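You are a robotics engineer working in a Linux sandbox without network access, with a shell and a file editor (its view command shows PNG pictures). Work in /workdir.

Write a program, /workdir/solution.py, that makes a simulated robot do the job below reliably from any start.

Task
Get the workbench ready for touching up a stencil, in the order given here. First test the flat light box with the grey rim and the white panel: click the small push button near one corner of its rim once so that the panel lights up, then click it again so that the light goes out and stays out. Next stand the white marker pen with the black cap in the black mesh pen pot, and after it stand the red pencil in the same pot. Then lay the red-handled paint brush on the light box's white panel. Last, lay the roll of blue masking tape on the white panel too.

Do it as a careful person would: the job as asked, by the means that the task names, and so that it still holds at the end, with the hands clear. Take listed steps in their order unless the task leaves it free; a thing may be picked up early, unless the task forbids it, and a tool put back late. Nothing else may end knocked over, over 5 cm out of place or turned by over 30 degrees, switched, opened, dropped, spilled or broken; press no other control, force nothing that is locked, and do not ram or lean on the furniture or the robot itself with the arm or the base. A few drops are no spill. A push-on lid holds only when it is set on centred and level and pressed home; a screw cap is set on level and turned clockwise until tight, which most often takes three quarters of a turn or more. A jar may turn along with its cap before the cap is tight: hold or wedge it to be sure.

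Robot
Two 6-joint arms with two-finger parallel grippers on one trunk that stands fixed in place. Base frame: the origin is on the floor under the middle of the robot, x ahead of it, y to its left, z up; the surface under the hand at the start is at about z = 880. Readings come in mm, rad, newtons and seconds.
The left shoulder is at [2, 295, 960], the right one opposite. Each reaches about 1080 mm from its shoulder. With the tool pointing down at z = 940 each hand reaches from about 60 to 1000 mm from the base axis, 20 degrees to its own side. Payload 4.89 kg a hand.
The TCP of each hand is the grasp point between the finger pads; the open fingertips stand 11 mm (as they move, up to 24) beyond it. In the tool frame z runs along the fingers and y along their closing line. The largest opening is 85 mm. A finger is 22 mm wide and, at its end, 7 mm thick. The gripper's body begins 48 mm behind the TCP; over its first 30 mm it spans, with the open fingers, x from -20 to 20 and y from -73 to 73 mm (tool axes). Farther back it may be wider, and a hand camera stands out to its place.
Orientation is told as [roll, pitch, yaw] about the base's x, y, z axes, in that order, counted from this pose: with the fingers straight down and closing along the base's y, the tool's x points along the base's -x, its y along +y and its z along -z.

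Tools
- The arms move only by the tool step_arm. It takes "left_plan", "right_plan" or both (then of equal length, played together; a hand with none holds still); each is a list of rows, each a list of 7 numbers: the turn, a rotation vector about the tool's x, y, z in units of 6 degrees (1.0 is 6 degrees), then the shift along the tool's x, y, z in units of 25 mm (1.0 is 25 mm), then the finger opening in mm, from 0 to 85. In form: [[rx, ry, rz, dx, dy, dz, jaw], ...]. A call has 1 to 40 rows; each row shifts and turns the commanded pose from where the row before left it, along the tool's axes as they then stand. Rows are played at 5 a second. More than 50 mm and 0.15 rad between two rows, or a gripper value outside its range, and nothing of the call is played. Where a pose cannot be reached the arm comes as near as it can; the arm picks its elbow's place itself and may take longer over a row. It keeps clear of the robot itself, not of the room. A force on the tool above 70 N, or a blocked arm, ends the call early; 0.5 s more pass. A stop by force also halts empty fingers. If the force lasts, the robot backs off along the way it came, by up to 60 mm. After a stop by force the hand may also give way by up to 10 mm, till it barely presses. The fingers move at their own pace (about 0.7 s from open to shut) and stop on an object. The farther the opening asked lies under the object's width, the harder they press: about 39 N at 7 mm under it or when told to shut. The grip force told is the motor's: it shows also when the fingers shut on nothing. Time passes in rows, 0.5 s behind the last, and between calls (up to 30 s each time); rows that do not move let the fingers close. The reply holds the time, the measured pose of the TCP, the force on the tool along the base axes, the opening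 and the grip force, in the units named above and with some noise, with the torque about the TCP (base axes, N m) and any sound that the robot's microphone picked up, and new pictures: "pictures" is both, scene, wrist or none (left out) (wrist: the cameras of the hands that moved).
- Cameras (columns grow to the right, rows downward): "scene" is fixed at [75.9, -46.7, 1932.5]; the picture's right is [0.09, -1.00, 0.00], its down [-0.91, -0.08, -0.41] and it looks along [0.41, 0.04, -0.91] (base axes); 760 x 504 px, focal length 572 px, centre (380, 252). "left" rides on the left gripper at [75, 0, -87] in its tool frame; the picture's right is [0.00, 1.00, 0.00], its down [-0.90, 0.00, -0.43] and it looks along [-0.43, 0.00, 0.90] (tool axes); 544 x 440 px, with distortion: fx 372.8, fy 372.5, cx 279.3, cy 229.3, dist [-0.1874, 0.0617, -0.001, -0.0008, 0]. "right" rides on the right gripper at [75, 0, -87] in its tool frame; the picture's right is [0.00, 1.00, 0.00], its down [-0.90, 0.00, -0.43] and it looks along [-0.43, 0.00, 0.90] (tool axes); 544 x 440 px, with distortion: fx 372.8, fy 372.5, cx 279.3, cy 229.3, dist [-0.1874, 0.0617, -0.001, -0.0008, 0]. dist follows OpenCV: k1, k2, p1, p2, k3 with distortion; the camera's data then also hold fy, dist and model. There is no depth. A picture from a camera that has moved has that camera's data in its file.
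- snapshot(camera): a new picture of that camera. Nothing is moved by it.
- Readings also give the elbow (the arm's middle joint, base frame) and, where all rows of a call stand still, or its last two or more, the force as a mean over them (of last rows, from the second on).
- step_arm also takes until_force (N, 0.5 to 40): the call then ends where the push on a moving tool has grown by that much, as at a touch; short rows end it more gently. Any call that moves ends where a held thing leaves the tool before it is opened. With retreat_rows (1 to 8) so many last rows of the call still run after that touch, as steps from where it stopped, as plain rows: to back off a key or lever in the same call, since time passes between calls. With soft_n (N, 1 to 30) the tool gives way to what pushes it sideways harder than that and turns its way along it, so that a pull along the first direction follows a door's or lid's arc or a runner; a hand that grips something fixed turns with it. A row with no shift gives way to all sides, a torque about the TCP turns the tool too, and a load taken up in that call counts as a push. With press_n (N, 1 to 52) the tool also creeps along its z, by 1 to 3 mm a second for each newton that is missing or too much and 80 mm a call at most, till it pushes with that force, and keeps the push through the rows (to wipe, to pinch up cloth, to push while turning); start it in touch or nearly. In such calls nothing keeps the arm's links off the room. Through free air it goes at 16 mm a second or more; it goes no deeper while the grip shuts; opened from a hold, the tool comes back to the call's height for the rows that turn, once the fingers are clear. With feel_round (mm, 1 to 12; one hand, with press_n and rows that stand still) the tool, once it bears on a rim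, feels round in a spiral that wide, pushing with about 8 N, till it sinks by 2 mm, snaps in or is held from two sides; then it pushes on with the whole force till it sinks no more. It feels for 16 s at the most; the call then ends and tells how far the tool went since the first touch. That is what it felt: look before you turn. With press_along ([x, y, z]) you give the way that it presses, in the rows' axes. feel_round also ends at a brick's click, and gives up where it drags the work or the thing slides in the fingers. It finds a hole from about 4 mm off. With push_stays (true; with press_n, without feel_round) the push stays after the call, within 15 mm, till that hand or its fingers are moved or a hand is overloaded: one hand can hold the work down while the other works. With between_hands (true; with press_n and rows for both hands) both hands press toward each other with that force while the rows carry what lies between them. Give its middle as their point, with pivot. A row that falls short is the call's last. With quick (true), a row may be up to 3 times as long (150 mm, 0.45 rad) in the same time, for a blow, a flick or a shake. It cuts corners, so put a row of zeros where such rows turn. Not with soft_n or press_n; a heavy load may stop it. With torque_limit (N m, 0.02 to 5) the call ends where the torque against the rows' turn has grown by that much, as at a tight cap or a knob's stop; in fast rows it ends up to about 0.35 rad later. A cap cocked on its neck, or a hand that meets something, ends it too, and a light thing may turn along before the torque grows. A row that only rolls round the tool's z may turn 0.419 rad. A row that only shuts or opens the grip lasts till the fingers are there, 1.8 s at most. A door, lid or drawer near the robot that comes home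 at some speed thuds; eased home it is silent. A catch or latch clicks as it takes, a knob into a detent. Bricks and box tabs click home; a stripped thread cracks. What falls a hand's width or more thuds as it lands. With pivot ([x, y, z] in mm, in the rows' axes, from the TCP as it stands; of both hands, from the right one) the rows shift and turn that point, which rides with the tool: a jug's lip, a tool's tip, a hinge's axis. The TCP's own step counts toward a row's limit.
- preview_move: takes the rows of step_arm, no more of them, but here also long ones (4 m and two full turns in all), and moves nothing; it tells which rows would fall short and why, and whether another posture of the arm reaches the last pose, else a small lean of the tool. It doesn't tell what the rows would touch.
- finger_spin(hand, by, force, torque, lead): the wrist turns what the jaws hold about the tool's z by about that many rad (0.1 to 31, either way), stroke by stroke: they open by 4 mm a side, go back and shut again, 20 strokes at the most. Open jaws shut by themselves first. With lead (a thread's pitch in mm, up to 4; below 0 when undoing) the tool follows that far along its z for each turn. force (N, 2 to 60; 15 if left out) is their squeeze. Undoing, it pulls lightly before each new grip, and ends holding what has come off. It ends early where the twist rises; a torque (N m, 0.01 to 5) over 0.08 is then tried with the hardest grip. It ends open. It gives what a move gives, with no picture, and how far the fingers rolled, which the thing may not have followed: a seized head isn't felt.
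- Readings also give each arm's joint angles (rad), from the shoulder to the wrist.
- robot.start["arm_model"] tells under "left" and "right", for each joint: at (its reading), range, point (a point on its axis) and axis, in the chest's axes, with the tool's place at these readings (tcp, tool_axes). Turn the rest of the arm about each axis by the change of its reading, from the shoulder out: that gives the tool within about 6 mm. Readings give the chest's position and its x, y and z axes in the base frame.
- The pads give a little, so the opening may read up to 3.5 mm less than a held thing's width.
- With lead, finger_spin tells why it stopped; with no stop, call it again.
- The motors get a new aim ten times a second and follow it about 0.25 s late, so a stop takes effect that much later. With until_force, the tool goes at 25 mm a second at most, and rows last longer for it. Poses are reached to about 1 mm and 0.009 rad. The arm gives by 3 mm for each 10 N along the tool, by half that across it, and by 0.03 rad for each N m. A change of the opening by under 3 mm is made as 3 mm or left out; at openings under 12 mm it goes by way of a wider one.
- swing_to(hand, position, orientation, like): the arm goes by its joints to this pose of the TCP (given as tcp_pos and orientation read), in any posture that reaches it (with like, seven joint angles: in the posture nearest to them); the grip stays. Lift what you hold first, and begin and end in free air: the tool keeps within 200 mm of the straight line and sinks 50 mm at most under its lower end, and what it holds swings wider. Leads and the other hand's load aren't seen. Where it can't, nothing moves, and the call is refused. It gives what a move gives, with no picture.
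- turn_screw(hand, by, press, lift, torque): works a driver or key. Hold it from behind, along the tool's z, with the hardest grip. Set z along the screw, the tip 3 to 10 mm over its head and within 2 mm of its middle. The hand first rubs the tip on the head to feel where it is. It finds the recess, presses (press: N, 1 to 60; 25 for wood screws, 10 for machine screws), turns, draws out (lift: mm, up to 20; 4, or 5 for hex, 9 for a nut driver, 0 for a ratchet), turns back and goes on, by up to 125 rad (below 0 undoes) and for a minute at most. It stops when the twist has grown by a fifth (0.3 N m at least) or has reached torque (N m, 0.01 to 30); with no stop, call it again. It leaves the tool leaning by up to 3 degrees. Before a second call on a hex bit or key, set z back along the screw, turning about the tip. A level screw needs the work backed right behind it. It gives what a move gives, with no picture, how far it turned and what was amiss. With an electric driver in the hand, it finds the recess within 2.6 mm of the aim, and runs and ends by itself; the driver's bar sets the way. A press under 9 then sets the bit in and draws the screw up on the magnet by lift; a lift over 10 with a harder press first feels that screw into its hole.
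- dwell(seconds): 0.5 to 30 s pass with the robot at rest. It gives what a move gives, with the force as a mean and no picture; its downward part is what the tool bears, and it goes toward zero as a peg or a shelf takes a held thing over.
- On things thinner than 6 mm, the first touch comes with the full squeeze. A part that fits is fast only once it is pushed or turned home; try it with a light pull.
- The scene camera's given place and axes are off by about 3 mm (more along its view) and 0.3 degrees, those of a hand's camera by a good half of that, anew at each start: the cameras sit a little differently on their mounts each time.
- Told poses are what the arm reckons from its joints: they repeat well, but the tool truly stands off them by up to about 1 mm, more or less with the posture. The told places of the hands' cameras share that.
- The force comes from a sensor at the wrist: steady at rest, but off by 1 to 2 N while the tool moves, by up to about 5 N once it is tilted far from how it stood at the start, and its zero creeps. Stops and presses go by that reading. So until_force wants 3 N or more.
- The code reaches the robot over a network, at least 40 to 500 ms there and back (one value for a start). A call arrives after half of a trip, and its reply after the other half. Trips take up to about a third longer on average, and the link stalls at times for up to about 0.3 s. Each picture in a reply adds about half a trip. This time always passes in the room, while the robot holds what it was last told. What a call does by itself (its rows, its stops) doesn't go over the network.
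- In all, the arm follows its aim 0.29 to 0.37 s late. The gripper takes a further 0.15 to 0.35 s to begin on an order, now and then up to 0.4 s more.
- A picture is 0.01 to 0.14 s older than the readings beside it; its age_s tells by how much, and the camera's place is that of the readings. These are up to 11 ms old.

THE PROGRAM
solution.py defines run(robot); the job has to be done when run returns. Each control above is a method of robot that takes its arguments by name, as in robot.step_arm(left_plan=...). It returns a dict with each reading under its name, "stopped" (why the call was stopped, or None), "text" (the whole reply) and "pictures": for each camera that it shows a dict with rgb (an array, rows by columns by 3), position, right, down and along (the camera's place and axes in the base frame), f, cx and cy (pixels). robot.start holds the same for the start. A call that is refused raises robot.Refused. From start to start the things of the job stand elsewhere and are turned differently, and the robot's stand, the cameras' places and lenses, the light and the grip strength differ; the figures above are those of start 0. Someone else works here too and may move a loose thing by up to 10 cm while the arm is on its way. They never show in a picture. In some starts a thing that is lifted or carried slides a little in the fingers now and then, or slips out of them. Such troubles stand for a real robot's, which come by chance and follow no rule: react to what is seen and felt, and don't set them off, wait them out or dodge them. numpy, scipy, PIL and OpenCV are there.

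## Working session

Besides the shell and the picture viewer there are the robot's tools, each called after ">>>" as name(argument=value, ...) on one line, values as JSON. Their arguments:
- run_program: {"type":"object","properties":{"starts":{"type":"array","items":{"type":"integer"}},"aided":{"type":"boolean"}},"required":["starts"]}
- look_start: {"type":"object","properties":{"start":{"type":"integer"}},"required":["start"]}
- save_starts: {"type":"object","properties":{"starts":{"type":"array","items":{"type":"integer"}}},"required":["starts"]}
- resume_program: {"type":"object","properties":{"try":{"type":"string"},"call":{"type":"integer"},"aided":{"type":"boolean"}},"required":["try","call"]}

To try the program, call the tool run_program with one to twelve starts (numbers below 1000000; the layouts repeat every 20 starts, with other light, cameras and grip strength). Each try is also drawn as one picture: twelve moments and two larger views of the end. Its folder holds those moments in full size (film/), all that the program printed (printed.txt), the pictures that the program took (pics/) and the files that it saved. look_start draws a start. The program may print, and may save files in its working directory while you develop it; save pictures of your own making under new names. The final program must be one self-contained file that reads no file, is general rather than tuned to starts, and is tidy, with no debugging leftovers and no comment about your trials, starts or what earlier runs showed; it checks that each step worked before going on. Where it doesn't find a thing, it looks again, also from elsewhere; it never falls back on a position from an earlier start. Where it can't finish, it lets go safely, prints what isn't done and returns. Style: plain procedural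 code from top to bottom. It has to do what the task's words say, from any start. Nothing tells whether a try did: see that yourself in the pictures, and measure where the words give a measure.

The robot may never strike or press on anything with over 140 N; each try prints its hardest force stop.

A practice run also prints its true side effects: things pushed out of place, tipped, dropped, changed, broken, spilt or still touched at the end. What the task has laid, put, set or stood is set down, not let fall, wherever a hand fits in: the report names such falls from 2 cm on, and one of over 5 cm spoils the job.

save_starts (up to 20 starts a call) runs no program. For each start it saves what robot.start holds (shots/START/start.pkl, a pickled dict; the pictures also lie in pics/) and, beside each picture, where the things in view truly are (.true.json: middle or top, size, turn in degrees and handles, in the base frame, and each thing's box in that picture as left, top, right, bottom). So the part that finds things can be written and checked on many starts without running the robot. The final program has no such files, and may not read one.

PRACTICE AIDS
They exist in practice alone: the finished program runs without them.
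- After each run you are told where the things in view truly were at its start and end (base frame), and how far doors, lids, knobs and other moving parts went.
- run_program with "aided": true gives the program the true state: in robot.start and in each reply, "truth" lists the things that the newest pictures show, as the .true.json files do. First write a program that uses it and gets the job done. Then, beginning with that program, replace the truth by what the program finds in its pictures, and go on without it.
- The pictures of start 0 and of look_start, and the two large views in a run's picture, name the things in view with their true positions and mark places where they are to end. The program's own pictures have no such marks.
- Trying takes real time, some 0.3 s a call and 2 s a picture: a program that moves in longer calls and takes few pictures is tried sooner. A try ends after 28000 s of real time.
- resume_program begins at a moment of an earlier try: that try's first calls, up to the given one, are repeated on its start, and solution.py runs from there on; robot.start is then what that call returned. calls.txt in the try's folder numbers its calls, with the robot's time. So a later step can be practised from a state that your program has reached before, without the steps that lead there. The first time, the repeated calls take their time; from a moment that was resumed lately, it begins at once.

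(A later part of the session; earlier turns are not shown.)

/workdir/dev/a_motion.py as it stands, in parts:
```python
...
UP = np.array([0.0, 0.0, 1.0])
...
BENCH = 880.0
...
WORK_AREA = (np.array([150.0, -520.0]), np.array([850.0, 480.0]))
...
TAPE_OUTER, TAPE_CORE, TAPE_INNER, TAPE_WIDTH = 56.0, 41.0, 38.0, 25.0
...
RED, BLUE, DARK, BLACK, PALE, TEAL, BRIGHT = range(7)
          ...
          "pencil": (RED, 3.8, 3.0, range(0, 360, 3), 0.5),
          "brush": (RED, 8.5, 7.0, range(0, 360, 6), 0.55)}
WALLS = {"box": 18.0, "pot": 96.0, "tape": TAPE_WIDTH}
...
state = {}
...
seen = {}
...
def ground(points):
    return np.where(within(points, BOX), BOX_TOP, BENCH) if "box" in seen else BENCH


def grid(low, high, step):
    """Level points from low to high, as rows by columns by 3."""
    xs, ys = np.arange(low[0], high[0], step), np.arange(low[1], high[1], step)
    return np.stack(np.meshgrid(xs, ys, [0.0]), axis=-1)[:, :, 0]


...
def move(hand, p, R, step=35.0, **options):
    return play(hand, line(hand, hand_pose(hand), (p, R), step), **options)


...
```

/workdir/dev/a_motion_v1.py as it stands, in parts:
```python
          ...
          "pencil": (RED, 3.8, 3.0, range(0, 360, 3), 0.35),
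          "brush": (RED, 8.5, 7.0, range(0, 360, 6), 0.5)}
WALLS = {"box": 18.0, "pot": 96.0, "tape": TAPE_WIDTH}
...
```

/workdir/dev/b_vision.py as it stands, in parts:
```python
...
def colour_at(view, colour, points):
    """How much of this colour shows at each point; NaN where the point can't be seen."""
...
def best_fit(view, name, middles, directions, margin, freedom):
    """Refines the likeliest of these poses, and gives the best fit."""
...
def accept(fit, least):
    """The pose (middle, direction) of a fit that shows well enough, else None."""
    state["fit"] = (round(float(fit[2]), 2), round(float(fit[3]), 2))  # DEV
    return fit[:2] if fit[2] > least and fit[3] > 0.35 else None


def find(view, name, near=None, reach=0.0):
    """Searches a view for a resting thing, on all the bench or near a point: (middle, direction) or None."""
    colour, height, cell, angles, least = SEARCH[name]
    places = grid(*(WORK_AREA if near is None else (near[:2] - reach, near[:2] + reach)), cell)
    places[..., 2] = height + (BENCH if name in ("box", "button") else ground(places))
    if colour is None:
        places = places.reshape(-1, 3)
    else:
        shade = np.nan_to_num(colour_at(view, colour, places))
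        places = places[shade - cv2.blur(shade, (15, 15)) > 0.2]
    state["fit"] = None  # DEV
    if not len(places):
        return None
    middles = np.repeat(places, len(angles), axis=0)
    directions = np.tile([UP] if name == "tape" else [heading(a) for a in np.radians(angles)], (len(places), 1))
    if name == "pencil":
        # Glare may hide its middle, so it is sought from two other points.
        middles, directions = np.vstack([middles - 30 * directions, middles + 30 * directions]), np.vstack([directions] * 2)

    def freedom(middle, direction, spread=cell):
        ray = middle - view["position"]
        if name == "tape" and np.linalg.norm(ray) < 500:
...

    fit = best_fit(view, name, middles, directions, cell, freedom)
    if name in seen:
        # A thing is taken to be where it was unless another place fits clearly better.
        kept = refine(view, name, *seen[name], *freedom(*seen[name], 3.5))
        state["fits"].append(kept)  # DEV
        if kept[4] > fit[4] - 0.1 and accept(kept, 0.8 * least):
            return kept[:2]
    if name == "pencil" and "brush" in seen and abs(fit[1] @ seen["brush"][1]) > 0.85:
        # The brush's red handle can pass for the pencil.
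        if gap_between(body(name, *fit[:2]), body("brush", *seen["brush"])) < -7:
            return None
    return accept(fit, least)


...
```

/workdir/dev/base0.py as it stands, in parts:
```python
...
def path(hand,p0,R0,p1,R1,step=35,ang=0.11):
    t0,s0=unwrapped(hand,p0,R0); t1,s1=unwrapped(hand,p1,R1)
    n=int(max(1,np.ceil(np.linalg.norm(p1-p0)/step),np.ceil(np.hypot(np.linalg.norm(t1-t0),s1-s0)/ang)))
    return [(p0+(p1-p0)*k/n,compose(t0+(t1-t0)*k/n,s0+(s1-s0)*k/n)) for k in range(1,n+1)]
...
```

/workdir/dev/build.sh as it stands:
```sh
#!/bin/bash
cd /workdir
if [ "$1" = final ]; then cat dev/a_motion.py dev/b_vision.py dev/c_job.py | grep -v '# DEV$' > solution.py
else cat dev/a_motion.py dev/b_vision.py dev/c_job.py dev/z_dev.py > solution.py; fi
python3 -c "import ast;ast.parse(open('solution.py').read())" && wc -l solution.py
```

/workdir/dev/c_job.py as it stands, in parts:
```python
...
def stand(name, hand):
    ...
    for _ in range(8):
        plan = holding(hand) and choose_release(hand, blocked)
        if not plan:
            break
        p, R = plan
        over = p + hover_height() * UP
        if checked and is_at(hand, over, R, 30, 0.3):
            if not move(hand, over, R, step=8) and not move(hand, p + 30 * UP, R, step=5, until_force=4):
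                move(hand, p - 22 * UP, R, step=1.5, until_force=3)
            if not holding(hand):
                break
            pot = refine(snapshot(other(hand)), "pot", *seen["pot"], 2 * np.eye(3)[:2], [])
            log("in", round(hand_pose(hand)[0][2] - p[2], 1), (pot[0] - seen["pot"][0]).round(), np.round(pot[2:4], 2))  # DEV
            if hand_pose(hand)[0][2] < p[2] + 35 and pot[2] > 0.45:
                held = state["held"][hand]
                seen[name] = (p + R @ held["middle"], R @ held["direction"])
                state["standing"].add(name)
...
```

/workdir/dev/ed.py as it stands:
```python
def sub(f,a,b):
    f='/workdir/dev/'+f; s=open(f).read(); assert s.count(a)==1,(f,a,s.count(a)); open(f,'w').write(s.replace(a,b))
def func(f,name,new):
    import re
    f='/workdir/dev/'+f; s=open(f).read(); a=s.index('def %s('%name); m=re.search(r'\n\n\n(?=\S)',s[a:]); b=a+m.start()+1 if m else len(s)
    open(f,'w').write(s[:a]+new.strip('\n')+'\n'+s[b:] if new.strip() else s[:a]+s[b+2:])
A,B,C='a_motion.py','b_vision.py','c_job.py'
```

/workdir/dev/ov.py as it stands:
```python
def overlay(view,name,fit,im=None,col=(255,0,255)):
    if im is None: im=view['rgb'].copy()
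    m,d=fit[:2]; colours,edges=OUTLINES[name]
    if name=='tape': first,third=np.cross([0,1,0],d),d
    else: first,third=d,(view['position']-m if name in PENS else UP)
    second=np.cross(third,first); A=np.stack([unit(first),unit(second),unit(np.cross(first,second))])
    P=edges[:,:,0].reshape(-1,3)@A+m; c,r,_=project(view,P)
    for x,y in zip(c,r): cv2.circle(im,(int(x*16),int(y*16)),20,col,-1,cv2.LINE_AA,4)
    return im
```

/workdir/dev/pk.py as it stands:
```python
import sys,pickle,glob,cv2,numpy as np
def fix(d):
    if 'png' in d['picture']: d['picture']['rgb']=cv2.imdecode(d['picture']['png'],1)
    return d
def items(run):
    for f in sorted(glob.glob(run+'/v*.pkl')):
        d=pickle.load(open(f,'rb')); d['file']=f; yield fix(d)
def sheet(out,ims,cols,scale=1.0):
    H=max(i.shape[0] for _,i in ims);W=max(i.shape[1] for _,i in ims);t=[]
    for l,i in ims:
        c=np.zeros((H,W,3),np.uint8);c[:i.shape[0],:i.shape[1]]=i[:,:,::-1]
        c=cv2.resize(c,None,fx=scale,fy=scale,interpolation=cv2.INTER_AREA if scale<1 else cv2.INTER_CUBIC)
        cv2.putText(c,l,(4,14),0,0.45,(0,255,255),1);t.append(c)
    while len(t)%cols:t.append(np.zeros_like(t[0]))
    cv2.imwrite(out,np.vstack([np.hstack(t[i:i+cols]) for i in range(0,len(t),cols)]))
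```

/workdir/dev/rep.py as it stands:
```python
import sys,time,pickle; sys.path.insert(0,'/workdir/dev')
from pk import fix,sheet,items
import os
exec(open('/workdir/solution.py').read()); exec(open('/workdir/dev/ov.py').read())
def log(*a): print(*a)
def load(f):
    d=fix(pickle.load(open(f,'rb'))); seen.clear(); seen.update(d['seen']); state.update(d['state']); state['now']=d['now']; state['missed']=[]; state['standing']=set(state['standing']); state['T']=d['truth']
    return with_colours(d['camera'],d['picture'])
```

```bash
cd /workdir && for s in 60 61 63 65 66 68 69 70; do echo "=== $s"; sed -n '/STEP tape/,$p' runs/016_start$s/log.txt | grep -E "grasp|DROP|LOST|route|^  t" | sed 's/\.0\b//g; s/  */ /g; s/, /,/g' | cut -c1-130 | head -22; done | head -150; ls runs/016_start61 | head -80 | tr '\n' ' '
```

```text
=== 60
 route right 13 35.2 [60,104] 1130
 t310 r [ 420.8 -345.9 1129.9] err [ 0.8 -0.9 -0.1] F [-0.1,-0.3,0.1] jaw 73.2 0.1 
grasp tape left [277.9 257.3 914.4] [-0. -0. -1.] [-1. 0. 0.] 38
 route left 6 26 [74,97] 1111
 t316 l [ 277.9 257.7 1014.3] err [-0. 0.4 -0.1] F [0.2,0.7,-0.8] jaw 38.5 0 
grasp tape left [274.4 157.7 906.3] [-0.03 0.24 -0.97] [-1. 0. 0.03] 38
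 route left 4 38.9 [67,59] 1012
 t319 l [ 276.9 133.2 1003.2] err [-0.3 0. -0. ] F [0.6,0.5,0.2] jaw 38.5 0.2 
grasp tape left [274.4 158.5 905.7] [-0.03 0.24 -0.97] [-1. 0. 0.03] 38
 t321 l [ 277.9 134.2 1003.1] err [ 0.3 -0.2 0.4] F [0.1,-0.1,0.3] jaw 38.5 0.1 
 t326 l [274. 157.3 912.6] err [-0.6 0.8 -0.9] F [0.1,0.2,-0.1] jaw 38.5 0 
 t328 l [274.8 157.1 908.5] err [ 0.4 -1.4 2.8] F [0.2,0.1,0.7] jaw 38.5 0.1 stopped in row 4 (left hand): the force on the tool c
 t331 l [274.6 157.1 908.5] err [-0.2 0. 0. ] F [-0.4,-0.2,0.2] jaw 16.8 23.4 
 t340 l [ 274.4 157.5 1027.5] err [-0.2 0.4 -1. ] F [-0.1,0.4,-1.3] jaw 16.5 23.8 
 t343 l [ 274.5 157.3 1057.5] err [-0.1 0.2 -1. ] F [0.5,-0.1,-0.9] jaw 16.5 24.5 
 route left 32 9.2 [66,35] 1054
DROP tape 26 32 [ 620. -68. 1014.]
 t354 l [ 644.4 -64.1 1014.3] err [ 0.8 -0.6 -0.1] F [-0.4,0.1,0] jaw 0 18.8 
LOST tape
 route left 16 5.6 [65,67] 1130
 t358 l [ 418. 344.9 1127.9] err [-2. -0.1 -2.1] F [-0.1,-0.4,-0.5] jaw 0 19.4 
 t359 l [ 420.3 345.9 1129.9] err [ 0.3 0.9 -0.1] F [-0.6,0,-1] jaw 0 19.4 
=== 61
 route right 13 33 [54,104] 1130
 t302 r [ 420. -344.8 1129.5] err [ 0. 0.2 -0.5] F [0.1,-0.6,-0.7] jaw 72.8 0.1 
grasp tape left [328.2 155.6 914.4] [-0. -0. -1.] [-1. 0. 0.] 38
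 route left 7 59.9 [104,96] 1114
 t308 l [ 327.6 155. 1014. ] err [-0.6 -0.6 -0.4] F [0,-0.2,-0.1] jaw 38 0.2 
grasp tape left [324.5 58.2 911.1] [-0.02 0.24 -0.97] [-1. 0. 0.03] 38
 route left 4 30.3 [63,50] 1013
 t310 l [ 328.1 34.2 1008.5] err [1.1 0.5 0.5] F [-0.5,-1.1,-0.4] jaw 38 0 
grasp tape left [325.2 58.4 910.2] [-0.02 0.24 -0.97] [-1. 0. 0.02] 38
 t312 l [ 326.7 33.8 1007.1] err [-0.4 -0.5 -0.2] F [0.1,-0.7,0] jaw 38 0 
 t317 l [324.9 56.6 919.5] err [-0.4 0.1 1.5] F [-0.2,-1,-0.3] jaw 38 0.1 
 t319 l [325.7 57.6 910. ] err [ 0.5 -0.8 -0.2] F [-0.4,-0.9,-0.2] jaw 38 0.1 
 t322 l [325.3 57.5 910. ] err [-0.4 -0.1 0. ] F [-2.1,-1,-0.2] jaw 16.7 42.1 
 t330 l [ 327.7 57.2 1029. ] err [ 2.4 -0.3 -1. ] F [-0.6,-1,-1.9] jaw 16.3 42 
 t333 l [ 327.6 57.1 1058.8] err [ 2.3 -0.4 -1.2] F [-0.8,-1.1,-1.6] jaw 16.3 41.6 
 route left 29 9.4 [74,35] 1246
DROP tape 12 29 [ 432. -2. 1166.]
 t342 l [ 450. -12.3 1153.5] err [-0.1 0.1 0.1] F [-0.5,-0.8,-0.2] jaw 0 33.8 
LOST tape
 route left 11 53.1 [95,104] 1151
 t345 l [ 420.2 345.5 1128.3] err [ 0.2 0.5 -1.7] F [-0.5,-0.7,-0.7] jaw 0 33.6 
 route right 9 83.8 [104,104] 1127
=== 63
 route right 13 37.4 [59,104] 1130
 t316 r [ 419.6 -344.4 1129.7] err [-0.4 0.6 -0.3] F [0.6,0.7,-0.3] jaw 73.2 0.1 
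grasp tape left [328.1 303.1 914.4] [-0. -0. -1.] [-1. 0. 0.] 38
 route left 5 49.6 [80,72] 1107
 t321 l [ 327.9 302.8 1014.1] err [-0.2 -0.3 -0.3] F [0,0.4,0.1] jaw 38 0.2 
grasp tape left [292.6 215.1 918.5] [-0.04 0.18 -0.98] [-0.7 0.7 0.16] 38
 route left 8 10.3 [65,30] 1017
 t325 l [ 297.7 197.1 1017.3] err [0.8 0.2 0.6] F [-0.4,0.8,0] jaw 38 0.1 
grasp tape left [293. 215.2 916.6] [-0.04 0.21 -0.98] [-0.7 0.7 0.17] 38
 t327 l [ 296. 194.5 1014.6] err [-0.6 0.1 0.3] F [-0.2,0.5,0] jaw 38 0 
 t331 l [292.9 214.3 923.9] err [-0.3 0.7 -0.5] F [-0.3,0.7,0.2] jaw 38 0 
 t334 l [293. 215.1 916. ] err [ 0. -0.1 -0.6] F [-0.3,0.9,0] jaw 38 0.1 
 t336 l [293.1 214.8 916.5] err [ 0.1 -0.3 0.5] F [1.1,-0.3,1.6] jaw 19.6 25.1 
DROP tape 35 50 [ 293. 215. 1028.]
 t347 l [ 294.5 216.3 1029.1] err [ 0. 0.1 -0.1] F [0.1,0.6,-0.5] jaw 0 20 
LOST tape
 t348 l [ 296.7 193.2 1014.3] err [ 0.1 -1.2 -0. ] F [-0.3,0.5,-0.5] jaw 0 20.1 
grasp tape left [269.5 220.3 909.3] [ 0.03 0.01 -1. ] [-0.71 0.71 -0.02] 38
 route left 2 23.4 [27,59] 1012
 t350 l [ 266.8 220.3 1009.3] err [0.4 1. 0. ] F [0.2,0.1,0.3] jaw 38 0.1 
grasp tape left [262.7 230. 910. ] [-0.01 0.03 -1. ] [-0.5 0.87 0.03] 38
 route left 3 40.4 [60,62] 1010
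=== 65
 route right 13 25.7 [56,92] 1130
 t336 r [ 419.5 -344.9 1129.7] err [-0.5 0.1 -0.3] F [0,0.1,-0.4] jaw 46.3 0 
grasp tape left [223.3 217.7 914.4] [-0. -0. -1.] [-1. 0. 0.] 38
 route left 8 6.9 [36,48] 1115
 t342 l [ 223.5 217.9 1015.1] err [0.2 0.2 0.7] F [0.3,-0.5,-0.6] jaw 37.9 0 
grasp tape left [224.5 212.7 911.1] [-0.02 0.24 -0.97] [-1. 0. 0.02] 38
 route left 2 15.6 [55,36] 1012
 t345 l [ 226.2 188.1 1007.8] err [-0.4 -0.7 -0.4] F [1.1,-0.3,-0.4] jaw 37.9 0.1 
grasp tape left [224.2 212.1 909.1] [-0.05 0.27 -0.96] [-1. 0. 0.05] 38
 t347 l [ 229.1 184.8 1005.1] err [ 0.3 -0.3 -0.2] F [1,-1,-0.6] jaw 37.9 0.1 
 t352 l [225.2 210. 917.5] err [0.6 0. 0.7] F [0.6,-0.9,-0.1] jaw 37.9 0.1 
 t354 l [224. 212. 909.5] err [-0.2 -0.1 0.4] F [0.5,-1,-0.5] jaw 37.9 0 
 t357 l [223.8 211.9 909.7] err [-0.2 -0.1 0.2] F [0,-1.3,-0.1] jaw 16.8 38.3 
 t366 l [ 225.8 211.2 1029.6] err [ 2. -0.7 -0.1] F [0.8,-0.9,-1.3] jaw 16.4 38.7 
 t369 l [ 225.4 211.5 1059.6] err [ 1.6 -0.4 -0.1] F [0.8,-1.1,-1.7] jaw 16.4 38.7 
 route left 29 8.3 [70,35] 1056
DROP tape 6 29 [ 248. 30. 1028.]
 t376 l [ 251.5 7.5 1023.8] err [ 0.1 -0.3 -0.2] F [0.6,-0.6,-0.4] jaw 0 31.3 
LOST tape
 route left 12 4.9 [80,61] 1130
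 t379 l [ 420.4 345. 1130.4] err [0.4 0. 0.4] F [0.1,-0.7,-0.8] jaw 0 31.2 
 route right 9 83.8 [93,104] 1127
=== 66
 route right 13 35.4 [60,104] 1130
 t380 r [ 420.9 -345. 1131.3] err [0.9 0. 1.3] F [0.4,-0.2,-0.4] jaw 73.1 0 
grasp tape right [275.4 273.1 899.2] [ 0.34 -0.14 -0.93] [-0.5 -0.86 -0.05] 38
 route right 20 4.5 [104,16] 1124
 t388 r [242. 287.3 989.4] err [ 0.3 0.5 -2.9] F [-0.8,0.8,-0.5] jaw 38.1 0 
 t389 r [241.9 286.9 992.3] err [ 0.2 0.1 -0. ] F [-0.3,0.1,0] jaw 38.1 0 
grasp tape right [269.1 268.5 912.4] [ 0.42 -0.06 -0.9 ] [-0.49 -0.85 -0.17] 38
 route right 2 5 [28,9] 1003
 t391 r [ 227.2 274.5 1003.7] err [ 0.2 -0.3 0.8] F [-1.4,0.3,-0.7] jaw 38.1 0.1 
grasp tape right [269. 218.3 914.6] [ 0.44 -0.07 -0.89] [ 0.48 -0.83 0.3 ] 38
 route right 10 5 [9,9] 1004
 t394 r [ 224.1 225.3 1002.6] err [-0.6 0.1 -1.4] F [-1.6,0.4,-0.6] jaw 38.1 0.1 
grasp tape right [275.2 208.7 919.2] [ 0.45 -0.08 -0.89] [ 0.65 -0.65 0.39] 38
 route right 3 6.4 [8,13] 1008
 t396 r [ 230.4 216.4 1008.9] err [ 0.6 -0.2 1. ] F [-1.5,0.9,-0.6] jaw 38.1 0.2 
grasp tape right [269.1 218. 915.3] [ 0.43 -0.07 -0.9 ] [ 0.48 -0.83 0.29] 38
 route right 3 4.5 [15,14] 1008
 t399 r [ 225.7 224.6 1005. ] err [-0.3 -0.2 -0.3] F [-1.6,-0.1,-0.3] jaw 38.1 0 
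grasp tape right [268.8 217.9 915.2] [ 0.44 -0.08 -0.89] [ 0.48 -0.82 0.31] 38
 t400 r [ 224.5 226.2 1004.2] err [-0.3 0.3 -0.4] F [-1.3,0.3,-0.6] jaw 38.1 0 
 t405 r [264.9 218.5 922.8] err [-0.4 -0.1 0.5] F [-2.3,0.7,0] jaw 38.1 0.2 
 t407 r [268.4 217.8 914.8] err [-0.4 -0.1 -0.4] F [-1.6,0.2,-0.3] jaw 38.1 0.1 
=== 68
 route right 13 24.4 [57,88] 1130
 t295 r [ 418.3 -345.4 1130. ] err [-1.7 -0.4 0. ] F [0.1,0.8,-0.9] jaw 47.6 0 
grasp tape left [222.6 108.1 902.3] [-0.06 0.37 -0.93] [-1. 0. 0.07] 38
 route left 12 10 [57,54] 1121
 t301 l [228.7 70.8 995.3] err [-0.1 -0.6 0.1] F [0.5,0,0.4] jaw 38 0.1 
grasp tape left [216.5 97.4 907.2] [-0.15 0.54 -0.83] [-0.98 0. 0.17] 38
 route left 2 26.9 [49,47] 993
 t303 l [231.2 43.7 990.3] err [0.1 0.4 0.3] F [0.1,0.3,0.3] jaw 38 0 
grasp tape left [215.5 97.7 905.8] [-0.16 0.57 -0.8 ] [-0.98 0. 0.2 ] 38
 t305 l [232.5 40.3 986. ] err [ 0.5 -0.2 -0.1] F [0.5,0.3,0.5] jaw 38 0 
 t309 l [217.1 92. 913.9] err [ 0.3 -1.2 1.7] F [1.2,-1.2,3.3] jaw 38 0 
 t311 l [217.1 92.6 913.8] err [ 1.6 -5.1 8. ] F [0.2,0.8,1.2] jaw 38 0.1 stopped in row 3 (left hand): the force on the tool chan
 t313 l [216.8 91.9 914.2] err [-0.3 -0.7 0.4] F [-1.3,-1.6,3] jaw 16.3 38.8 
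 t322 l [ 217.4 93. 1033.6] err [ 0.6 1.1 -0.6] F [0.6,-0.1,-1.7] jaw 16.3 38.8 
 t324 l [ 217.2 93. 1063.4] err [ 0.4 1.1 -0.8] F [0,-0.1,-2.1] jaw 16.3 38.3 
 route left 25 7.7 [77,35] 1060
DROP tape 7 25 [ 318. -98. 1029.]
 t330 l [ 328.8 -118.6 1025.2] err [-0.2 0. 0.7] F [0,0.3,0.1] jaw 0 32 
LOST tape
 route left 16 3.7 [47,88] 1130
 t334 l [ 420.3 345.5 1128.6] err [ 0.3 0.5 -1.4] F [0.1,-0.6,0.8] jaw 0 30.9 
 route right 9 82.6 [90,104] 1127
=== 69
 route right 13 26.4 [59,91] 1130
 t381 r [ 419.5 -344.8 1129.9] err [-0.5 0.2 -0.1] F [1,0.1,-0.8] jaw 73.3 0.1 
grasp tape left [240.5 303.8 914.4] [-0. -0. -1.] [-0.87 0.5 0. ] 38
 route left 7 2.1 [30,39] 1114
 t387 l [ 240.6 304. 1013.7] err [ 0.1 0.2 -0.7] F [1.3,0.1,0.3] jaw 38.1 0.1 
grasp tape left [182.6 238.2 919.9] [-0.04 0.23 -0.97] [-0.49 0.84 0.22] 38
 route left 6 11.7 [38,32] 1017
 t391 l [ 185.5 214.7 1017.4] err [-1. -0. 0.4] F [1.1,-0.3,0.6] jaw 38.1 0 
grasp tape left [178.7 247.7 923. ] [-0.04 0.24 -0.97] [-0.25 0.94 0.25] 38
 route left 2 13.3 [32,35] 1020
 t393 l [ 182.6 223.6 1020.3] err [0.2 0.3 0.4] F [0.9,-0.8,-0.2] jaw 38.1 0.2 
calls.txt film film.png log.txt pics printed.txt solution.py v001.pkl v002.pkl v003.pkl v004.pkl v005.pkl v006.pkl v007.pkl v008.pkl v009.pkl v010.pkl v011.pkl v012.pkl v013.pkl v014.pkl v015.pkl v016.pkl v017.pkl v018.pkl v019.pkl v020.pkl v021.pkl v022.pkl v023.pkl v024.pkl v025.pkl v026.pkl v027.pkl v028.pkl v029.pkl v030.pkl v031.pkl v032.pkl v033.pkl v034.pkl v035.pkl v036.pkl v037.pkl v038.pkl v039.pkl v040.pkl v041.pkl v042.pkl v043.pkl v044.pkl v045.pkl v046.pkl v047.pkl v048.pkl v049.pkl v050.pkl v051.pkl v052.pkl 
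```

```bash
cd /workdir && dev/build.sh && ls runs/016_start61/film && python3 - <<'E'
import cv2,glob,numpy as np
ims=[]
for s in (61,68):
    f=sorted(glob.glob(f'runs/016_start{s}/film/*'))
    print(f[-3:])
    ims+= [cv2.imread(x) for x in f[-2:]]
h=min(i.shape[0] for i in ims); w=min(i.shape[1] for i in ims)
ims=[cv2.resize(i,(w,h)) for i in ims]
cv2.imwrite('tmp_sheet.png',np.vstack([np.hstack(ims[:2]),np.hstack(ims[2:])]))
print(h,w)
E
```

```text
1330 solution.py
00_0s.png
01_23s.png
02_58s.png
03_81s.png
04_106s.png
05_130s.png
06_164s.png
07_210s.png
08_244s.png
09_290s.png
10_348s.png
11_377s.png
['runs/016_start61/film/09_290s.png', 'runs/016_start61/film/10_348s.png', 'runs/016_start61/film/11_377s.png']
['runs/016_start68/film/09_283s.png', 'runs/016_start68/film/10_334s.png', 'runs/016_start68/film/11_365s.png']
400 640
```

View /workdir/tmp_sheet.png

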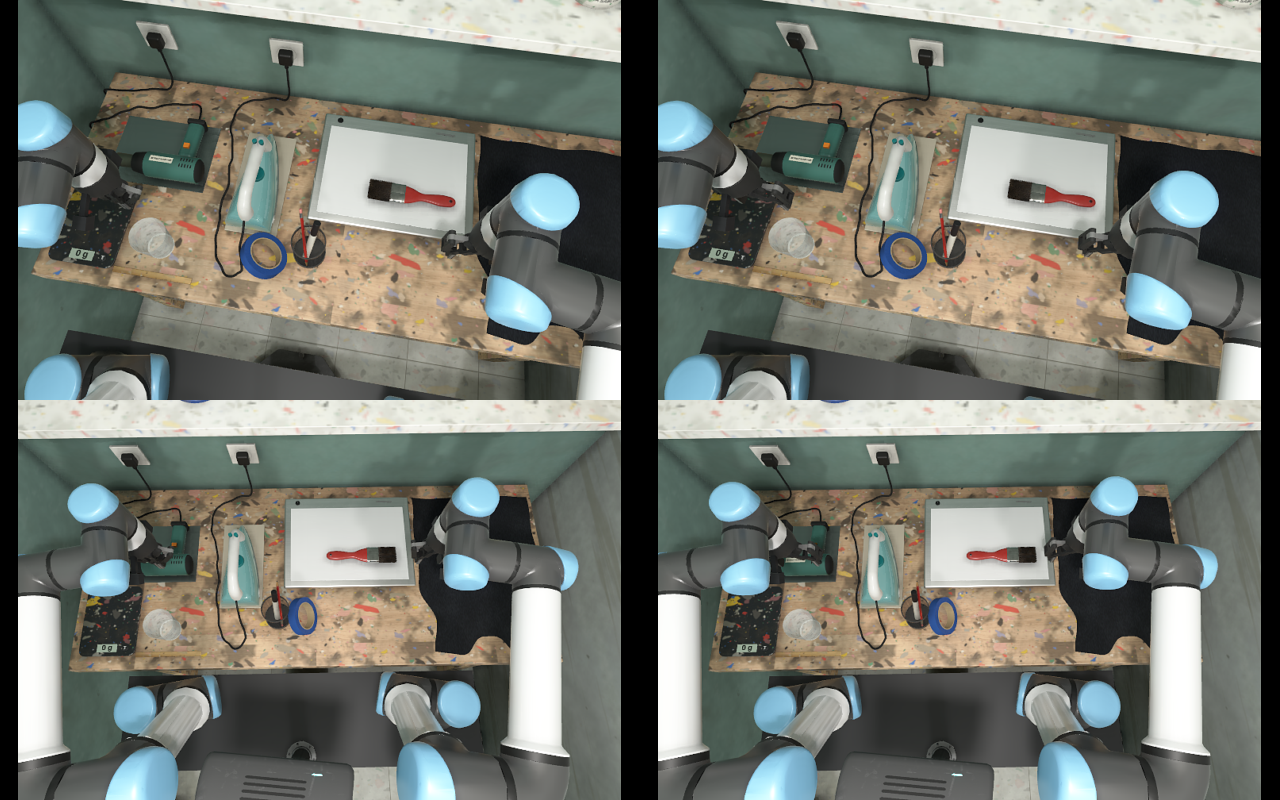

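```bash
cd /workdir && sed -n '95,150p' runs/016_start65/log.txt | grep -v 'see scene' | sed 's/\.0\b//g; s/  */ /g; s/, /,/g' | cut -c1-140; echo ======; sed -n '125,160p' runs/016_start69/log.txt | grep -v 'see scene' | sed 's/\.0\b//g; s/  */ /g; s/, /,/g' | cut -c1-140
```

```text
release (array([302.2784312 ,127.94940999,991.52938592]),np.float64(10.56206900004849))
 route right 19 8.9 [10,33] 1117
 t104 r [ 302.6 127.8 1117.6] err [ 0.3 -0.1 1.1] F [0.5,-2.9,-2] jaw 16.4 39.2 
 route left 12 18.2 [36,61] 1274
 t108 l [ 280.5 220.4 1274.2] err [-0.3 0.9 -0. ] F [0,-0.6,-0.2] jaw 85.3 0 
PIC 13 left
 see left pot (0.86,1) ([305,125,880],[1,0,0]) ERR [ 1. -3.] tilt 0/90
 see left marker held (0.78,0.39) ([303,127,1069],[0.06,0.01,1]) ERR [ 0. -2. -8.] tilt 3/3
release (array([318.69432021,131.35767707,998.850336 ]),np.float64(5.29353791971889))
 route right 5 6.1 [25,33] 1124
 t111 r [ 319. 131.4 1123.5] err [ 0.3 0. -0.4] F [0.1,-1.3,-1.5] jaw 16.4 38.7 
PIC 14 left
 see left pot (0.85,1) ([306,124,880],[1,0,0]) ERR [ 2. -4.] tilt 0/90
 see left marker held (0.9,0.33) None 
 route left 13 13 [60,56] 1268
 t116 l [ 102.4 178.2 1198.7] err [-0.2 0.1 0.6] F [-0.6,-1.2,-0.9] jaw 85.3 0 
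PIC 15 left
 see left pot (0.83,1) ([305,127,880],[1,0,0]) ERR [ 1. -1.] tilt 0/90
 see left marker held (0.29,0.56) None 
 route left 31 4.6 [57,51] 1274
 t124 l [ 370.9 59.8 1273.5] err [-0.6 -0.7 -0.7] F [0.6,-0.4,-0.1] jaw 85.3 0.1 
PIC 16 left
 see left pot (0.69,1) ([303,127,880],[1,0,0]) ERR [-1. -1.] tilt 0/90
 see left marker held (0.64,0.39) ([311,125,1080],[0.17,0.09,0.98]) ERR [-4. -4. -4.] tilt 12/11
release (array([333.35547653,128.31045472,994.79489793]),np.float64(2.989568301066128))
 route right 8 5 [37,10] 1123
 t128 r [ 333.7 128.3 1119.9] err [ 0.3 -0. 0.1] F [0.7,-2,-2] jaw 16.4 38.9 
PIC 17 left
 see left pot (0.79,0.88) ([302,130,880],[1,0,0]) ERR [-2. 2.] tilt 0/90
 see left marker held (0.67,0.56) ([318,129,1047],[0.24,-0.01,0.97]) ERR [-10. 1. -33.] tilt 13/14
release (array([ 322.03922678,135.73352176,1024.11546556]),np.float64(16.7244935375879))
 route right 4 11.4 [5,28] 1149
 t131 r [ 322.4 135.9 1148.9] err [ 0.4 0.2 -0.2] F [0.5,-1.9,-2.6] jaw 16.4 38.6 
PIC 18 left
 see left pot (0.81,1) ([302,128,880],[1,0,0]) ERR [-2. -0.] tilt 0/90
 see left marker held (0.52,0.56) ([310,135,1083],[0.22,0.06,0.97]) ERR [ -8. 1. -26.] tilt 11/13
release (array([ 320.12135308,131.28258889,1017.0860199 ]),np.float64(16.7244800228902))
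 t133 r [ 320.6 131.1 1142.2] err [ 0.5 -0.2 0.1] F [0.5,-2.1,-1.7] jaw 16.4 38.6 
 t138 r [ 319.9 131.5 1047.5] err [-0.2 0.2 0.4] F [0,-1.8,-1.9] jaw 16.4 38.4 
 t146 r [319.1 131.4 995.4] err [-1. 0.1 0.3] F [0.7,-2.2,-1.5] jaw 16.4 39.2 
PIC 19 left
in -21.7 [1. 1. 0.] [0.73 0.32]
 t149 r [318.8 131.4 995.9] err [-0.3 0. 0.5] F [0.1,-2,0.5] jaw 38.4 0 
 t151 r [ 270.3 117.4 1043.7] err [ 0.3 -1. -0.7] F [0.7,-2.2,-2.4] jaw 38.4 0 
 route left 20 15.7 [98,36] 1266
 t156 l [ 421.3 345.9 1131.6] err [1.3 0.9 1.6] F [0.1,-0.8,-0.3] jaw 85.3 0.1 
 t157 l [ 419.9 344.8 1129.3] err [-0.1 -0.2 -0.7] F [0,-0.8,-0.1] jaw 85.3 0.1 
 route right 15 4.1 [25,92] 1130
 t161 r [ 420.2 -344.6 1129. ] err [ 0.2 0.4 -1. ] F [-0.4,0,0.5] jaw 38.4 0.1 
PIC 20 scene
 see any marker standing (0.42,1) ([321,128,945],[0.41,0.35,0.84]) ERR [-5. -6. -4.] tilt 16/33
STEP pencil
PIC 21 scene
======
PIC 17 right
SPY lifted marker (array([ -1.9,0.4,-12.1]),80)
release (array([267.00382505,138.63181321,984.74486076]),np.float64(2.6829993446373113))
 route right 17 9.7 [8,33] 1110
 t146 r [ 266.9 139.3 1109.7] err [-0.1 0.7 -0. ] F [-1.7,0.6,-3.1] jaw 16.5 31.6 
 route left 16 3.7 [30,52] 1274
 t151 l [ 263.1 44.3 1274.2] err [-0.3 -0.1 -0. ] F [0.4,0.3,0.6] jaw 84.7 0.1 
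PIC 18 left
 see left pot (0.72,1) ([274,140,880],[1,0,0]) ERR [3. 2.] tilt 0/90
 see left marker held (0.98,0.33) None 
 route left 8 8.4 [52,47] 1274
 t154 l [ 206.9 73.3 1274.1] err [ 0.1 0.1 -0.1] F [0.4,-0.2,0.3] jaw 84.7 0 
PIC 19 left
 see left pot (0.84,0.94) ([272,139,880],[1,0,0]) ERR [1. 1.] tilt 0/90
 see left marker held (0.4,0.56) None 
 route left 19 42.4 [47,66] 1274
 t160 l [ 246. 230.3 1273.7] err [-1.3 -0.3 -0.5] F [0.1,-0.1,0.6] jaw 84.7 0 
PIC 20 left
 see left pot (0.64,1) ([272,138,880],[1,0,0]) ERR [1. 0.] tilt 0/90
 see left marker held (0.79,0.56) ([271,137,1069],[0.39,-0.01,-0.92]) ERR [ 3. -2. -9.] tilt 157/23
release (array([263.07999513,142.61417118,991.02871062]),np.float64(2.7379375149097074))
 route right 5 10.4 [30,33] 1116
 t163 r [ 263. 142.2 1116.1] err [-0.1 -0.4 0.1] F [-2.5,1.4,-3] jaw 16.5 32 
PIC 21 left
 see left pot (0.78,1) ([272,138,880],[1,0,0]) ERR [1. 0.] tilt 0/90
 see left marker held (0.63,0.61) ([260,140,1072],[0.21,-0.05,-0.98]) ERR [ 2. -4. -13.] tilt 169/13
release (array([264.52323844,146.52687932,994.88915252]),np.float64(6.300109856052586))
 t166 r [ 263.7 146.8 1120. ] err [-0.8 0.3 0.1] F [-2.5,2.3,-3] jaw 16.5 31.8 
 t171 r [ 264.3 146.8 1024.3] err [-0.2 0.3 -0.6] F [-2.4,2.2,-3.5] jaw 16.5 31.9 
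 t178 r [265.5 146.1 987.3] err [ 1. -0.4 14.4] F [-3.2,1.8,-2] jaw 16.5 31.7 stopped in row 28 (right hand): the force on the tool changed 
 t179 r [265.5 146.1 987.3] err [0. 0. 0.] F [-3,1.8,-3.3] jaw 16.5 31.8 
PIC 22 left
in -7.6 [ 1. -1. 0.] [0.8 0.42]
 t182 r [265.5 146.1 987.4] err [0. 0. 0.1] F [-2.8,1.6,-3.3] jaw 38.5 0 
 t184 r [325. 111.4 999.7] err [-0.2 -0.2 0.3] F [-2.5,2.3,-3.5] jaw 38.5 0.2 
 route left 12 10.4 [66,30] 1262
```

```bash
cd /workdir && python3 - <<'E'
import sys; sys.path.insert(0,'/workdir/dev')
from ed import *
sub(B, '''def find(view, name, near=None, reach=0.0):
''', '''def leaning_rolls(view, places):
    """Middles and axes of a roll that leans on something, at those places of a grid that have blue round them."""
    blue = cv2.blur(np.nan_to_num(colour_at(view, BLUE, places)), (23, 23))
    places = places[blue >= np.sort(blue, axis=None)[-min(400, blue.size)]][:400]
    tilts, azimuths = np.radians(np.mgrid[25:66:10, 0:360:15].reshape(2, -1))
    axes = np.column_stack([np.sin(tilts) * np.cos(azimuths), np.sin(tilts) * np.sin(azimuths), np.cos(tilts)])
    heights = BENCH + TAPE_OUTER * np.sin(tilts) + TAPE_WIDTH / 2 * np.cos(tilts)
    middles = places[:, None] * [1, 1, 0] + heights[:, None] * UP
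    return middles.reshape(-1, 3), np.tile(axes, (len(places), 1))


def find(view, name, near=None, reach=0.0):
''')
sub(B, '''    places = grid(*(WORK_AREA if near is None else (near[:2] - reach, near[:2] + reach)), cell)
    places[..., 2] = height + (BENCH if name in ("box", "button") else ground(places))
    if colour is None:
        places = places.reshape(-1, 3)
    else:
        shade = np.nan_to_num(colour_at(view, colour, places))
        places = places[shade - cv2.blur(shade, (15, 15)) > 0.2]
''', '''    area = grid(*(WORK_AREA if near is None else (near[:2] - reach, near[:2] + reach)), cell)
    area[..., 2] = height + (BENCH if name in ("box", "button") else ground(area))
    if colour is None:
        places = area.reshape(-1, 3)
    else:
        shade = np.nan_to_num(colour_at(view, colour, area))
        places = area[shade - cv2.blur(shade, (15, 15)) > 0.2]
''')
sub(B, '''    if name == "pencil" and "brush" in seen and abs''', '''    if name == "tape" and not accept(fit, least):
        fit = best_fit(view, name, *leaning_rolls(view, area), cell, freedom)
    if name == "pencil" and "brush" in seen and abs''')
sub(C, "move(hand, p - 22 * UP, R, step=1.5, until_force=3)", "move(hand, p - 45 * UP, R, step=1.5, until_force=3)")
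E
dev/build.sh; grep -n "PIC\|see .* tape" runs/016_start61/log.txt | tail -22; grep -n "PIC\|see .* tape" runs/016_start68/log.txt | tail -22
```

```text
1343 solution.py
297:    see left tape  (1.0, 0.95) ([325.0, 108.0, 906.0], [0.02, -0.24, 0.97]) ERR [ 1. -0. -0.] tilt 14/14
301:PIC 42 left
302:    see left tape low (1.0, 0.5) ([325.0, 108.0, 905.0], [0.01, -0.25, 0.97]) ERR [ 1.  0. -1.] tilt 14/14
307:PIC 43 left
315:PIC 44 scene
320:    see scene tape  (0.38, 1.0) None 
323:PIC 45 scene
328:    see scene tape  (0.38, 1.0) None 
333:PIC 46 right
334:    see right tape  (0.0, 0.0) None 
337:PIC 47 right
338:    see right tape  (0.0, 0.0) None 
343:PIC 48 left
344:    see left tape  (0.0, 0.0) None 
349:PIC 49 right
350:    see right tape  (0.0, 0.0) None 
353:PIC 50 right
354:    see right tape  (0.0, 0.0) None 
359:PIC 51 left
360:    see left tape  (0.0, 0.0) None 
363:PIC 52 scene
368:    see scene tape  (0.38, 1.0) None 
307:    see left tape  (1.0, 0.95) ([218.0, 146.0, 919.0], [0.16, -0.57, 0.8]) ERR [-1.  2. -3.] tilt 35/37
311:PIC 44 left
312:    see left tape low (1.0, 0.55) ([219.0, 147.0, 918.0], [0.13, -0.55, 0.83]) ERR [ 0.  3. -4.] tilt 35/34
317:PIC 45 left
325:PIC 46 scene
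330:    see scene tape  (0.0, 0.0) None 
333:PIC 47 scene
338:    see scene tape  (0.0, 0.0) None 
343:PIC 48 right
344:    see right tape  (0.0, 0.0) None 
347:PIC 49 right
348:    see right tape  (0.0, 0.0) None 
353:PIC 50 left
354:    see left tape  (0.0, 0.0) None 
359:PIC 51 right
360:    see right tape  (0.0, 0.0) None 
363:PIC 52 right
364:    see right tape  (0.0, 0.0) None 
369:PIC 53 left
370:    see left tape  (0.0, 0.0) None 
373:PIC 54 scene
378:    see scene tape  (0.0, 0.0) None 
```

```bash
cd /workdir && cat > /tmp/t.py <<'E'
exec(open('/workdir/dev/rep.py').read())
ims=[]
for run,ns in (('016_start61',range(44,53)),('016_start68',range(46,55)),('016_start65',[58,59,60,61,62]),('016_start69',[56,57,58,59,60,61])):
    for n in ns:
        v=load('/workdir/runs/%s/v%03d.pkl'%(run,n)); seen.pop('tape',None)
        t=state['T'].get('masking tape')
        t0=time.time()
        scene=v['rgb'].shape[1]>700
        fit=find(v,'tape') if scene or not t else find(v,'tape',np.array(t['centre'],float)+[20,20,0],130)
        print(run,n,'scene' if scene else 'hand',state['fit'],fit and (fit[0].round(),fit[1].round(2)),t and (t['centre'],t.get('tilt')),round(time.time()-t0,1))
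E
python3 /tmp/t.py
```

```text
016_start61 44 scene (0.99, 1.0) (array([406.,  83., 922.]), array([ 0.29, -0.5 ,  0.82])) ([403.0, 82.0, 922.0], 145) 0.4
016_start61 45 scene (0.99, 1.0) (array([406.,  83., 922.]), array([ 0.29, -0.5 ,  0.82])) ([403.0, 82.0, 922.0], 145) 0.4
016_start61 46 hand (0.64, 0.85) (array([408.,  86., 909.]), array([ 0.31, -0.41,  0.86])) ([403.0, 82.0, 922.0], 145) 0.1
016_start61 47 hand (0.0, 0.0) None ([403.0, 82.0, 922.0], 145) 0.5
016_start61 48 hand (0.79, 0.6) (array([405.,  80., 922.]), array([ 0.28, -0.47,  0.84])) ([403.0, 82.0, 922.0], 145) 0.4
016_start61 49 hand (0.0, 0.0) None ([403.0, 82.0, 922.0], 145) 0.5
016_start61 50 hand (0.0, 0.0) None ([403.0, 82.0, 922.0], 145) 0.5
016_start61 51 hand (0.2, 0.25) None ([403.0, 82.0, 922.0], 145) 0.5
016_start61 52 scene (0.99, 1.0) (array([406.,  83., 922.]), array([ 0.29, -0.5 ,  0.82])) ([403.0, 82.0, 922.0], 145) 0.5
016_start68 46 scene (0.67, 1.0) (array([317.,  -9., 933.]), array([-0.  , -0.82,  0.57])) ([319.0, -13.0, 933.0], 56) 0.4
016_start68 47 scene (0.67, 1.0) (array([317.,  -9., 933.]), array([-0.  , -0.82,  0.57])) ([319.0, -13.0, 933.0], 56) 0.5
016_start68 48 hand (1.0, 1.0) (array([320., -14., 932.]), array([-0.05, -0.82,  0.57])) ([319.0, -13.0, 933.0], 56) 0.4
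016_start68 49 hand (0.0, 0.0) None ([319.0, -13.0, 933.0], 56) 0.5
016_start68 50 hand (0.49, 0.1) None ([319.0, -13.0, 933.0], 56) 0.5
016_start68 51 hand (0.0, 0.0) None ([319.0, -13.0, 933.0], 56) 0.5
016_start68 52 hand (0.0, 0.0) None ([319.0, -13.0, 933.0], 56) 0.5
016_start68 53 hand (0.0, 0.0) None ([319.0, -13.0, 933.0], 56) 0.5
016_start68 54 scene (0.67, 1.0) (array([317.,  -9., 933.]), array([-0.  , -0.82,  0.57])) ([319.0, -13.0, 933.0], 56) 0.5
016_start65 58 hand (0.0, 0.0) None ([46.0, 26.0, 809.0], 0) 0.5
016_start65 59 hand (0.0, 0.0) None ([46.0, 26.0, 809.0], 0) 0.5
016_start65 60 hand (0.0, 0.0) None ([46.0, 26.0, 809.0], 0) 0.5
016_start65 61 hand (0.0, 0.0) None ([46.0, 26.0, 809.0], 0) 0.5
016_start65 62 scene (0.0, 0.0) None ([46.0, 26.0, 809.0], 0) 0.5
016_start69 56 hand (0.0, 0.0) None ([143.0, 278.0, 850.0], 60) 0.5
016_start69 57 hand (0.0, 0.0) None ([143.0, 278.0, 850.0], 60) 0.4
016_start69 58 hand (0.0, 0.0) None ([143.0, 278.0, 850.0], 60) 0.5
016_start69 59 hand (0.0, 0.0) None ([143.0, 278.0, 850.0], 60) 0.5
016_start69 60 hand (0.0, 0.0) None ([143.0, 278.0, 850.0], 60) 0.4
016_start69 61 scene (0.0, 0.0) None ([143.0, 278.0, 850.0], 60) 0.5
```

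```bash
cd /workdir && python3 - <<'E'
import sys; sys.path.insert(0,'/workdir/dev')
from ed import *
sub(A, '"brush": (RED, 8.5, 7.0, range(0, 360, 6), 0.55)', '"brush": (RED, 8.5, 7.0, range(0, 360, 6), 0.5)')
sub(B, '''    state["fit"] = None  # DEV
    if not len(places):''', '''    state["fit"] = None  # DEV
    if name in seen:
        places = np.vstack([places, seen[name][0]])
    if not len(places):''')
E
cat dev/x_from.py dev/xb.sh; grep -n "" runs/016_start61/calls.txt | awk -F: '{print}' | grep -E " 3(4[0-9]|50)\." | head; echo; grep -E " 33[0-9]\." runs/016_start68/calls.txt | head; head -3 runs/016_start68/calls.txt
```

```text
_run = run


def run(robot):
    """practice: begin at a later step"""
    global test_light, bring
    real = bring
    test_light = lambda: True
    def bring(name):
        if name in SKIP:
            SKIP.remove(name)
            if name in PENS:
                v = clear_view(); survey(v); see_in_pot(v, name)
            return True
        return real(name)
    start = dict(robot.start)
    start["pictures"] = robot.snapshot(camera="scene")["pictures"]
    class Proxy:
        def __getattr__(self, k):
            return start if k == "start" else getattr(robot, k)
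    _run(Proxy())
#!/bin/bash
cd /workdir
cat dev/a_motion.py dev/b_vision.py dev/c_job.py dev/z_dev.py $1 > solution.py
echo "$2" >> solution.py
142:142 341.6 s step_arm
143:143 344.7 s step_arm
144:144 344.9 s snapshot
145:145 348.1 s snapshot

145 330.1 s step_arm
146 334.1 s step_arm
147 334.1 s snapshot
148 337.0 s snapshot
1 3.0 s step_arm
2 4.7 s step_arm
3 4.8 s snapshot
```

```bash
cd /workdir && dev/xb.sh dev/x_from.py 'SKIP=["marker","pencil","brush"]'
```

```text
(no output)
```

>>> resume_program(try="016_start61", call=143, aided=true)

```text
start 61: the program ran to its end; ended at 419 s after 25 calls; force stops 0; side effects: none; picture: runs/017_start61/film.png
truly, at the start (base frame, mm): light box power button middle [820.0, -45.0, 902.0], slid to -0.0 (shut 0.0, open 2.0); black marker middle [448.0, -95.0, 888.0], turned 90.0 degrees; pen pot middle [430.0, 10.0, 929.0], turned 90.0 degrees; pencil middle [461.0, -283.0, 884.0], turned 111.0 degrees; paint brush middle [340.0, -150.0, 888.0], turned 90.0 degrees; light box top top [671.0, -210.0, 902.0], turned 90.0 degrees; masking tape middle [324.0, 108.0, 906.0], turned 73.0 degrees; iron heat dial middle [590.0, 135.0, 967.0], turned to 0.0 degrees (shut 0.0, open 270.0); iron middle [605.0, 135.0, 964.0], turned 180.0 degrees; marker cap middle [498.0, -95.0, 888.0], turned 90.0 degrees; mixing cup middle [395.0, 350.0, 928.0], turned 90.0 degrees; ceramic iron rest middle [605.0, 135.0, 884.0], turned 90.0 degrees; iron cord middle [620.0, 195.0, 901.0]; stirring stick middle [320.0, 350.0, 882.0], turned 90.0 degrees; tub of green ink middle [775.0, -420.0, 1471.0], turned -90.0 degrees
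truly, at the end (base frame, mm): light box power button middle [820.0, -45.0, 902.0], slid to -0.0 (shut 0.0, open 2.0); black marker middle [449.0, -25.0, 944.0], turned -9.0 degrees; pen pot middle [438.0, -21.0, 929.0], turned 101.0 degrees; pencil middle [450.0, -8.0, 956.0], turned -165.0 degrees; paint brush middle [621.0, -255.0, 910.0], turned 89.0 degrees; light box top top [671.0, -210.0, 902.0], turned 90.0 degrees; masking tape middle [718.0, -111.0, 914.0], turned -10.0 degrees; mixing cup middle [395.0, 350.0, 928.0], turned 90.0 degrees; stirring stick middle [320.0, 350.0, 882.0], turned 90.0 degrees; kitchen scale tare button middle [339.0, 475.0, 899.0], slid to -0.0 (shut 0.0, open 2.0); heat gun middle [656.0, 406.0, 911.0], turned 90.0 degrees; kitchen scale middle [425.0, 530.0, 889.0], turned -90.0 degrees; heat gun switch middle [659.0, 344.0, 932.0], slid to -0.0 (shut 0.0, open 12.0); iron heat dial middle [593.0, 137.0, 967.0], turned to 0.0 degrees (shut 0.0, open 270.0); iron cord middle [628.0, 186.0, 909.0]; marker cap middle [468.0, -33.0, 990.0], turned -9.0 degrees
truly, parts that move: light box power button slides from 0 (shut) to 2 (open) mm: -0 at the start, -0 to 2 on the way, -0 at the end; iron heat dial turns from 0 (shut) to 270 (open) degrees: 0 at the start, 0 to 0 on the way, 0 at the end; kitchen scale tare button slides from 0 (shut) to 2 (open) mm: -0 at the start, -0 to -0 on the way, -0 at the end; heat gun switch slides from 0 (shut) to 12 (open) mm: -0 at the start, -0 to -0 on the way, -0 at the end
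All steps are done.
```

>>> resume_program(try="016_start68", call=146, aided=true)

```text
start 68: the program crashed; ended at 335 s after 2 calls; force stops 0; side effects: masking tape was dropped, not set down; masking tape was let fall 9 cm into its place; picture: runs/018_start68/film.png
truly, at the start (base frame, mm): light box power button middle [720.0, 5.0, 902.0], slid to -0.0 (shut 0.0, open 2.0); black marker middle [348.0, -45.0, 888.0], turned 90.0 degrees; pen pot middle [330.0, 60.0, 929.0], turned 90.0 degrees; pencil middle [191.0, -178.0, 884.0], turned -87.0 degrees; paint brush middle [271.0, -196.0, 888.0], turned -85.0 degrees; light box top top [571.0, -160.0, 902.0], turned 90.0 degrees; masking tape middle [224.0, 158.0, 906.0], turned 73.0 degrees; iron heat dial middle [490.0, 185.0, 967.0], turned to 0.0 degrees (shut 0.0, open 270.0); funnel middle [675.0, 160.0, 1492.0], turned -90.0 degrees; iron middle [505.0, 186.0, 964.0], turned 180.0 degrees; ceramic iron rest middle [505.0, 185.0, 884.0], turned 90.0 degrees; iron cord middle [520.0, 246.0, 901.0]; marker cap middle [398.0, -45.0, 888.0], turned 90.0 degrees
truly, at the end (base frame, mm): light box power button middle [720.0, 5.0, 902.0], slid to -0.0 (shut 0.0, open 2.0); black marker middle [348.0, 68.0, 945.0], turned -7.0 degrees; pen pot middle [332.0, 67.0, 929.0], turned 91.0 degrees; pencil middle [349.0, 55.0, 957.0], turned 1.0 degrees; paint brush middle [523.0, -202.0, 910.0], turned -90.0 degrees; light box top top [571.0, -160.0, 902.0], turned 90.0 degrees; masking tape middle [319.0, -13.0, 933.0], turned 85.0 degrees; iron heat dial middle [487.0, 185.0, 967.0], turned to 0.0 degrees (shut 0.0, open 270.0); heat gun switch middle [558.0, 394.0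, 932.0], slid to -0.0 (shut 0.0, open 12.0); mixing cup middle [295.0, 400.0, 928.0], turned 90.0 degrees; heat gun middle [556.0, 457.0, 911.0], turned 90.0 degrees; iron cord middle [511.0, 225.0, 910.0]; iron middle [502.0, 185.0, 964.0], turned -179.0 degrees; ceramic iron rest middle [505.0, 185.0, 884.0], turned 90.0 degrees; steel plate for the heat gun middle [552.0, 470.0, 881.0], turned 90.0 degrees; marker cap middle [365.0, 67.0, 993.0], turned -7.0 degrees
truly, parts that move: light box power button slides from 0 (shut) to 2 (open) mm: -0 at the start, -0 to 1 on the way, -0 at the end; iron heat dial turns from 0 (shut) to 270 (open) degrees: 0 at the start, 0 to 0 on the way, 0 at the end; heat gun switch slides from 0 (shut) to 12 (open) mm: -0 at the start, -0 to -0 on the way, -0 at the end
Traceback (most recent call last):
  File "solution.py", line 1368, in run
    _run(Proxy())
    ~~~~^^^^^^^^^
  File "solution.py", line 1288, in run
    if not (test_light() if name == "light" else bring(name)):
                                                 ~~~~~^^^^^^
  File "solution.py", line 1360, in bring
    v = clear_view(); survey(v); see_in_pot(v, name)
                                 ~~~~~~~~~~^^^^^^^^^
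  File "solution.py", line 747, in see_in_pot
    pot = find(view, "pot", seen["pot"][0], 130)
                            ~~~~^^^^^^^
KeyError: 'pot'
```

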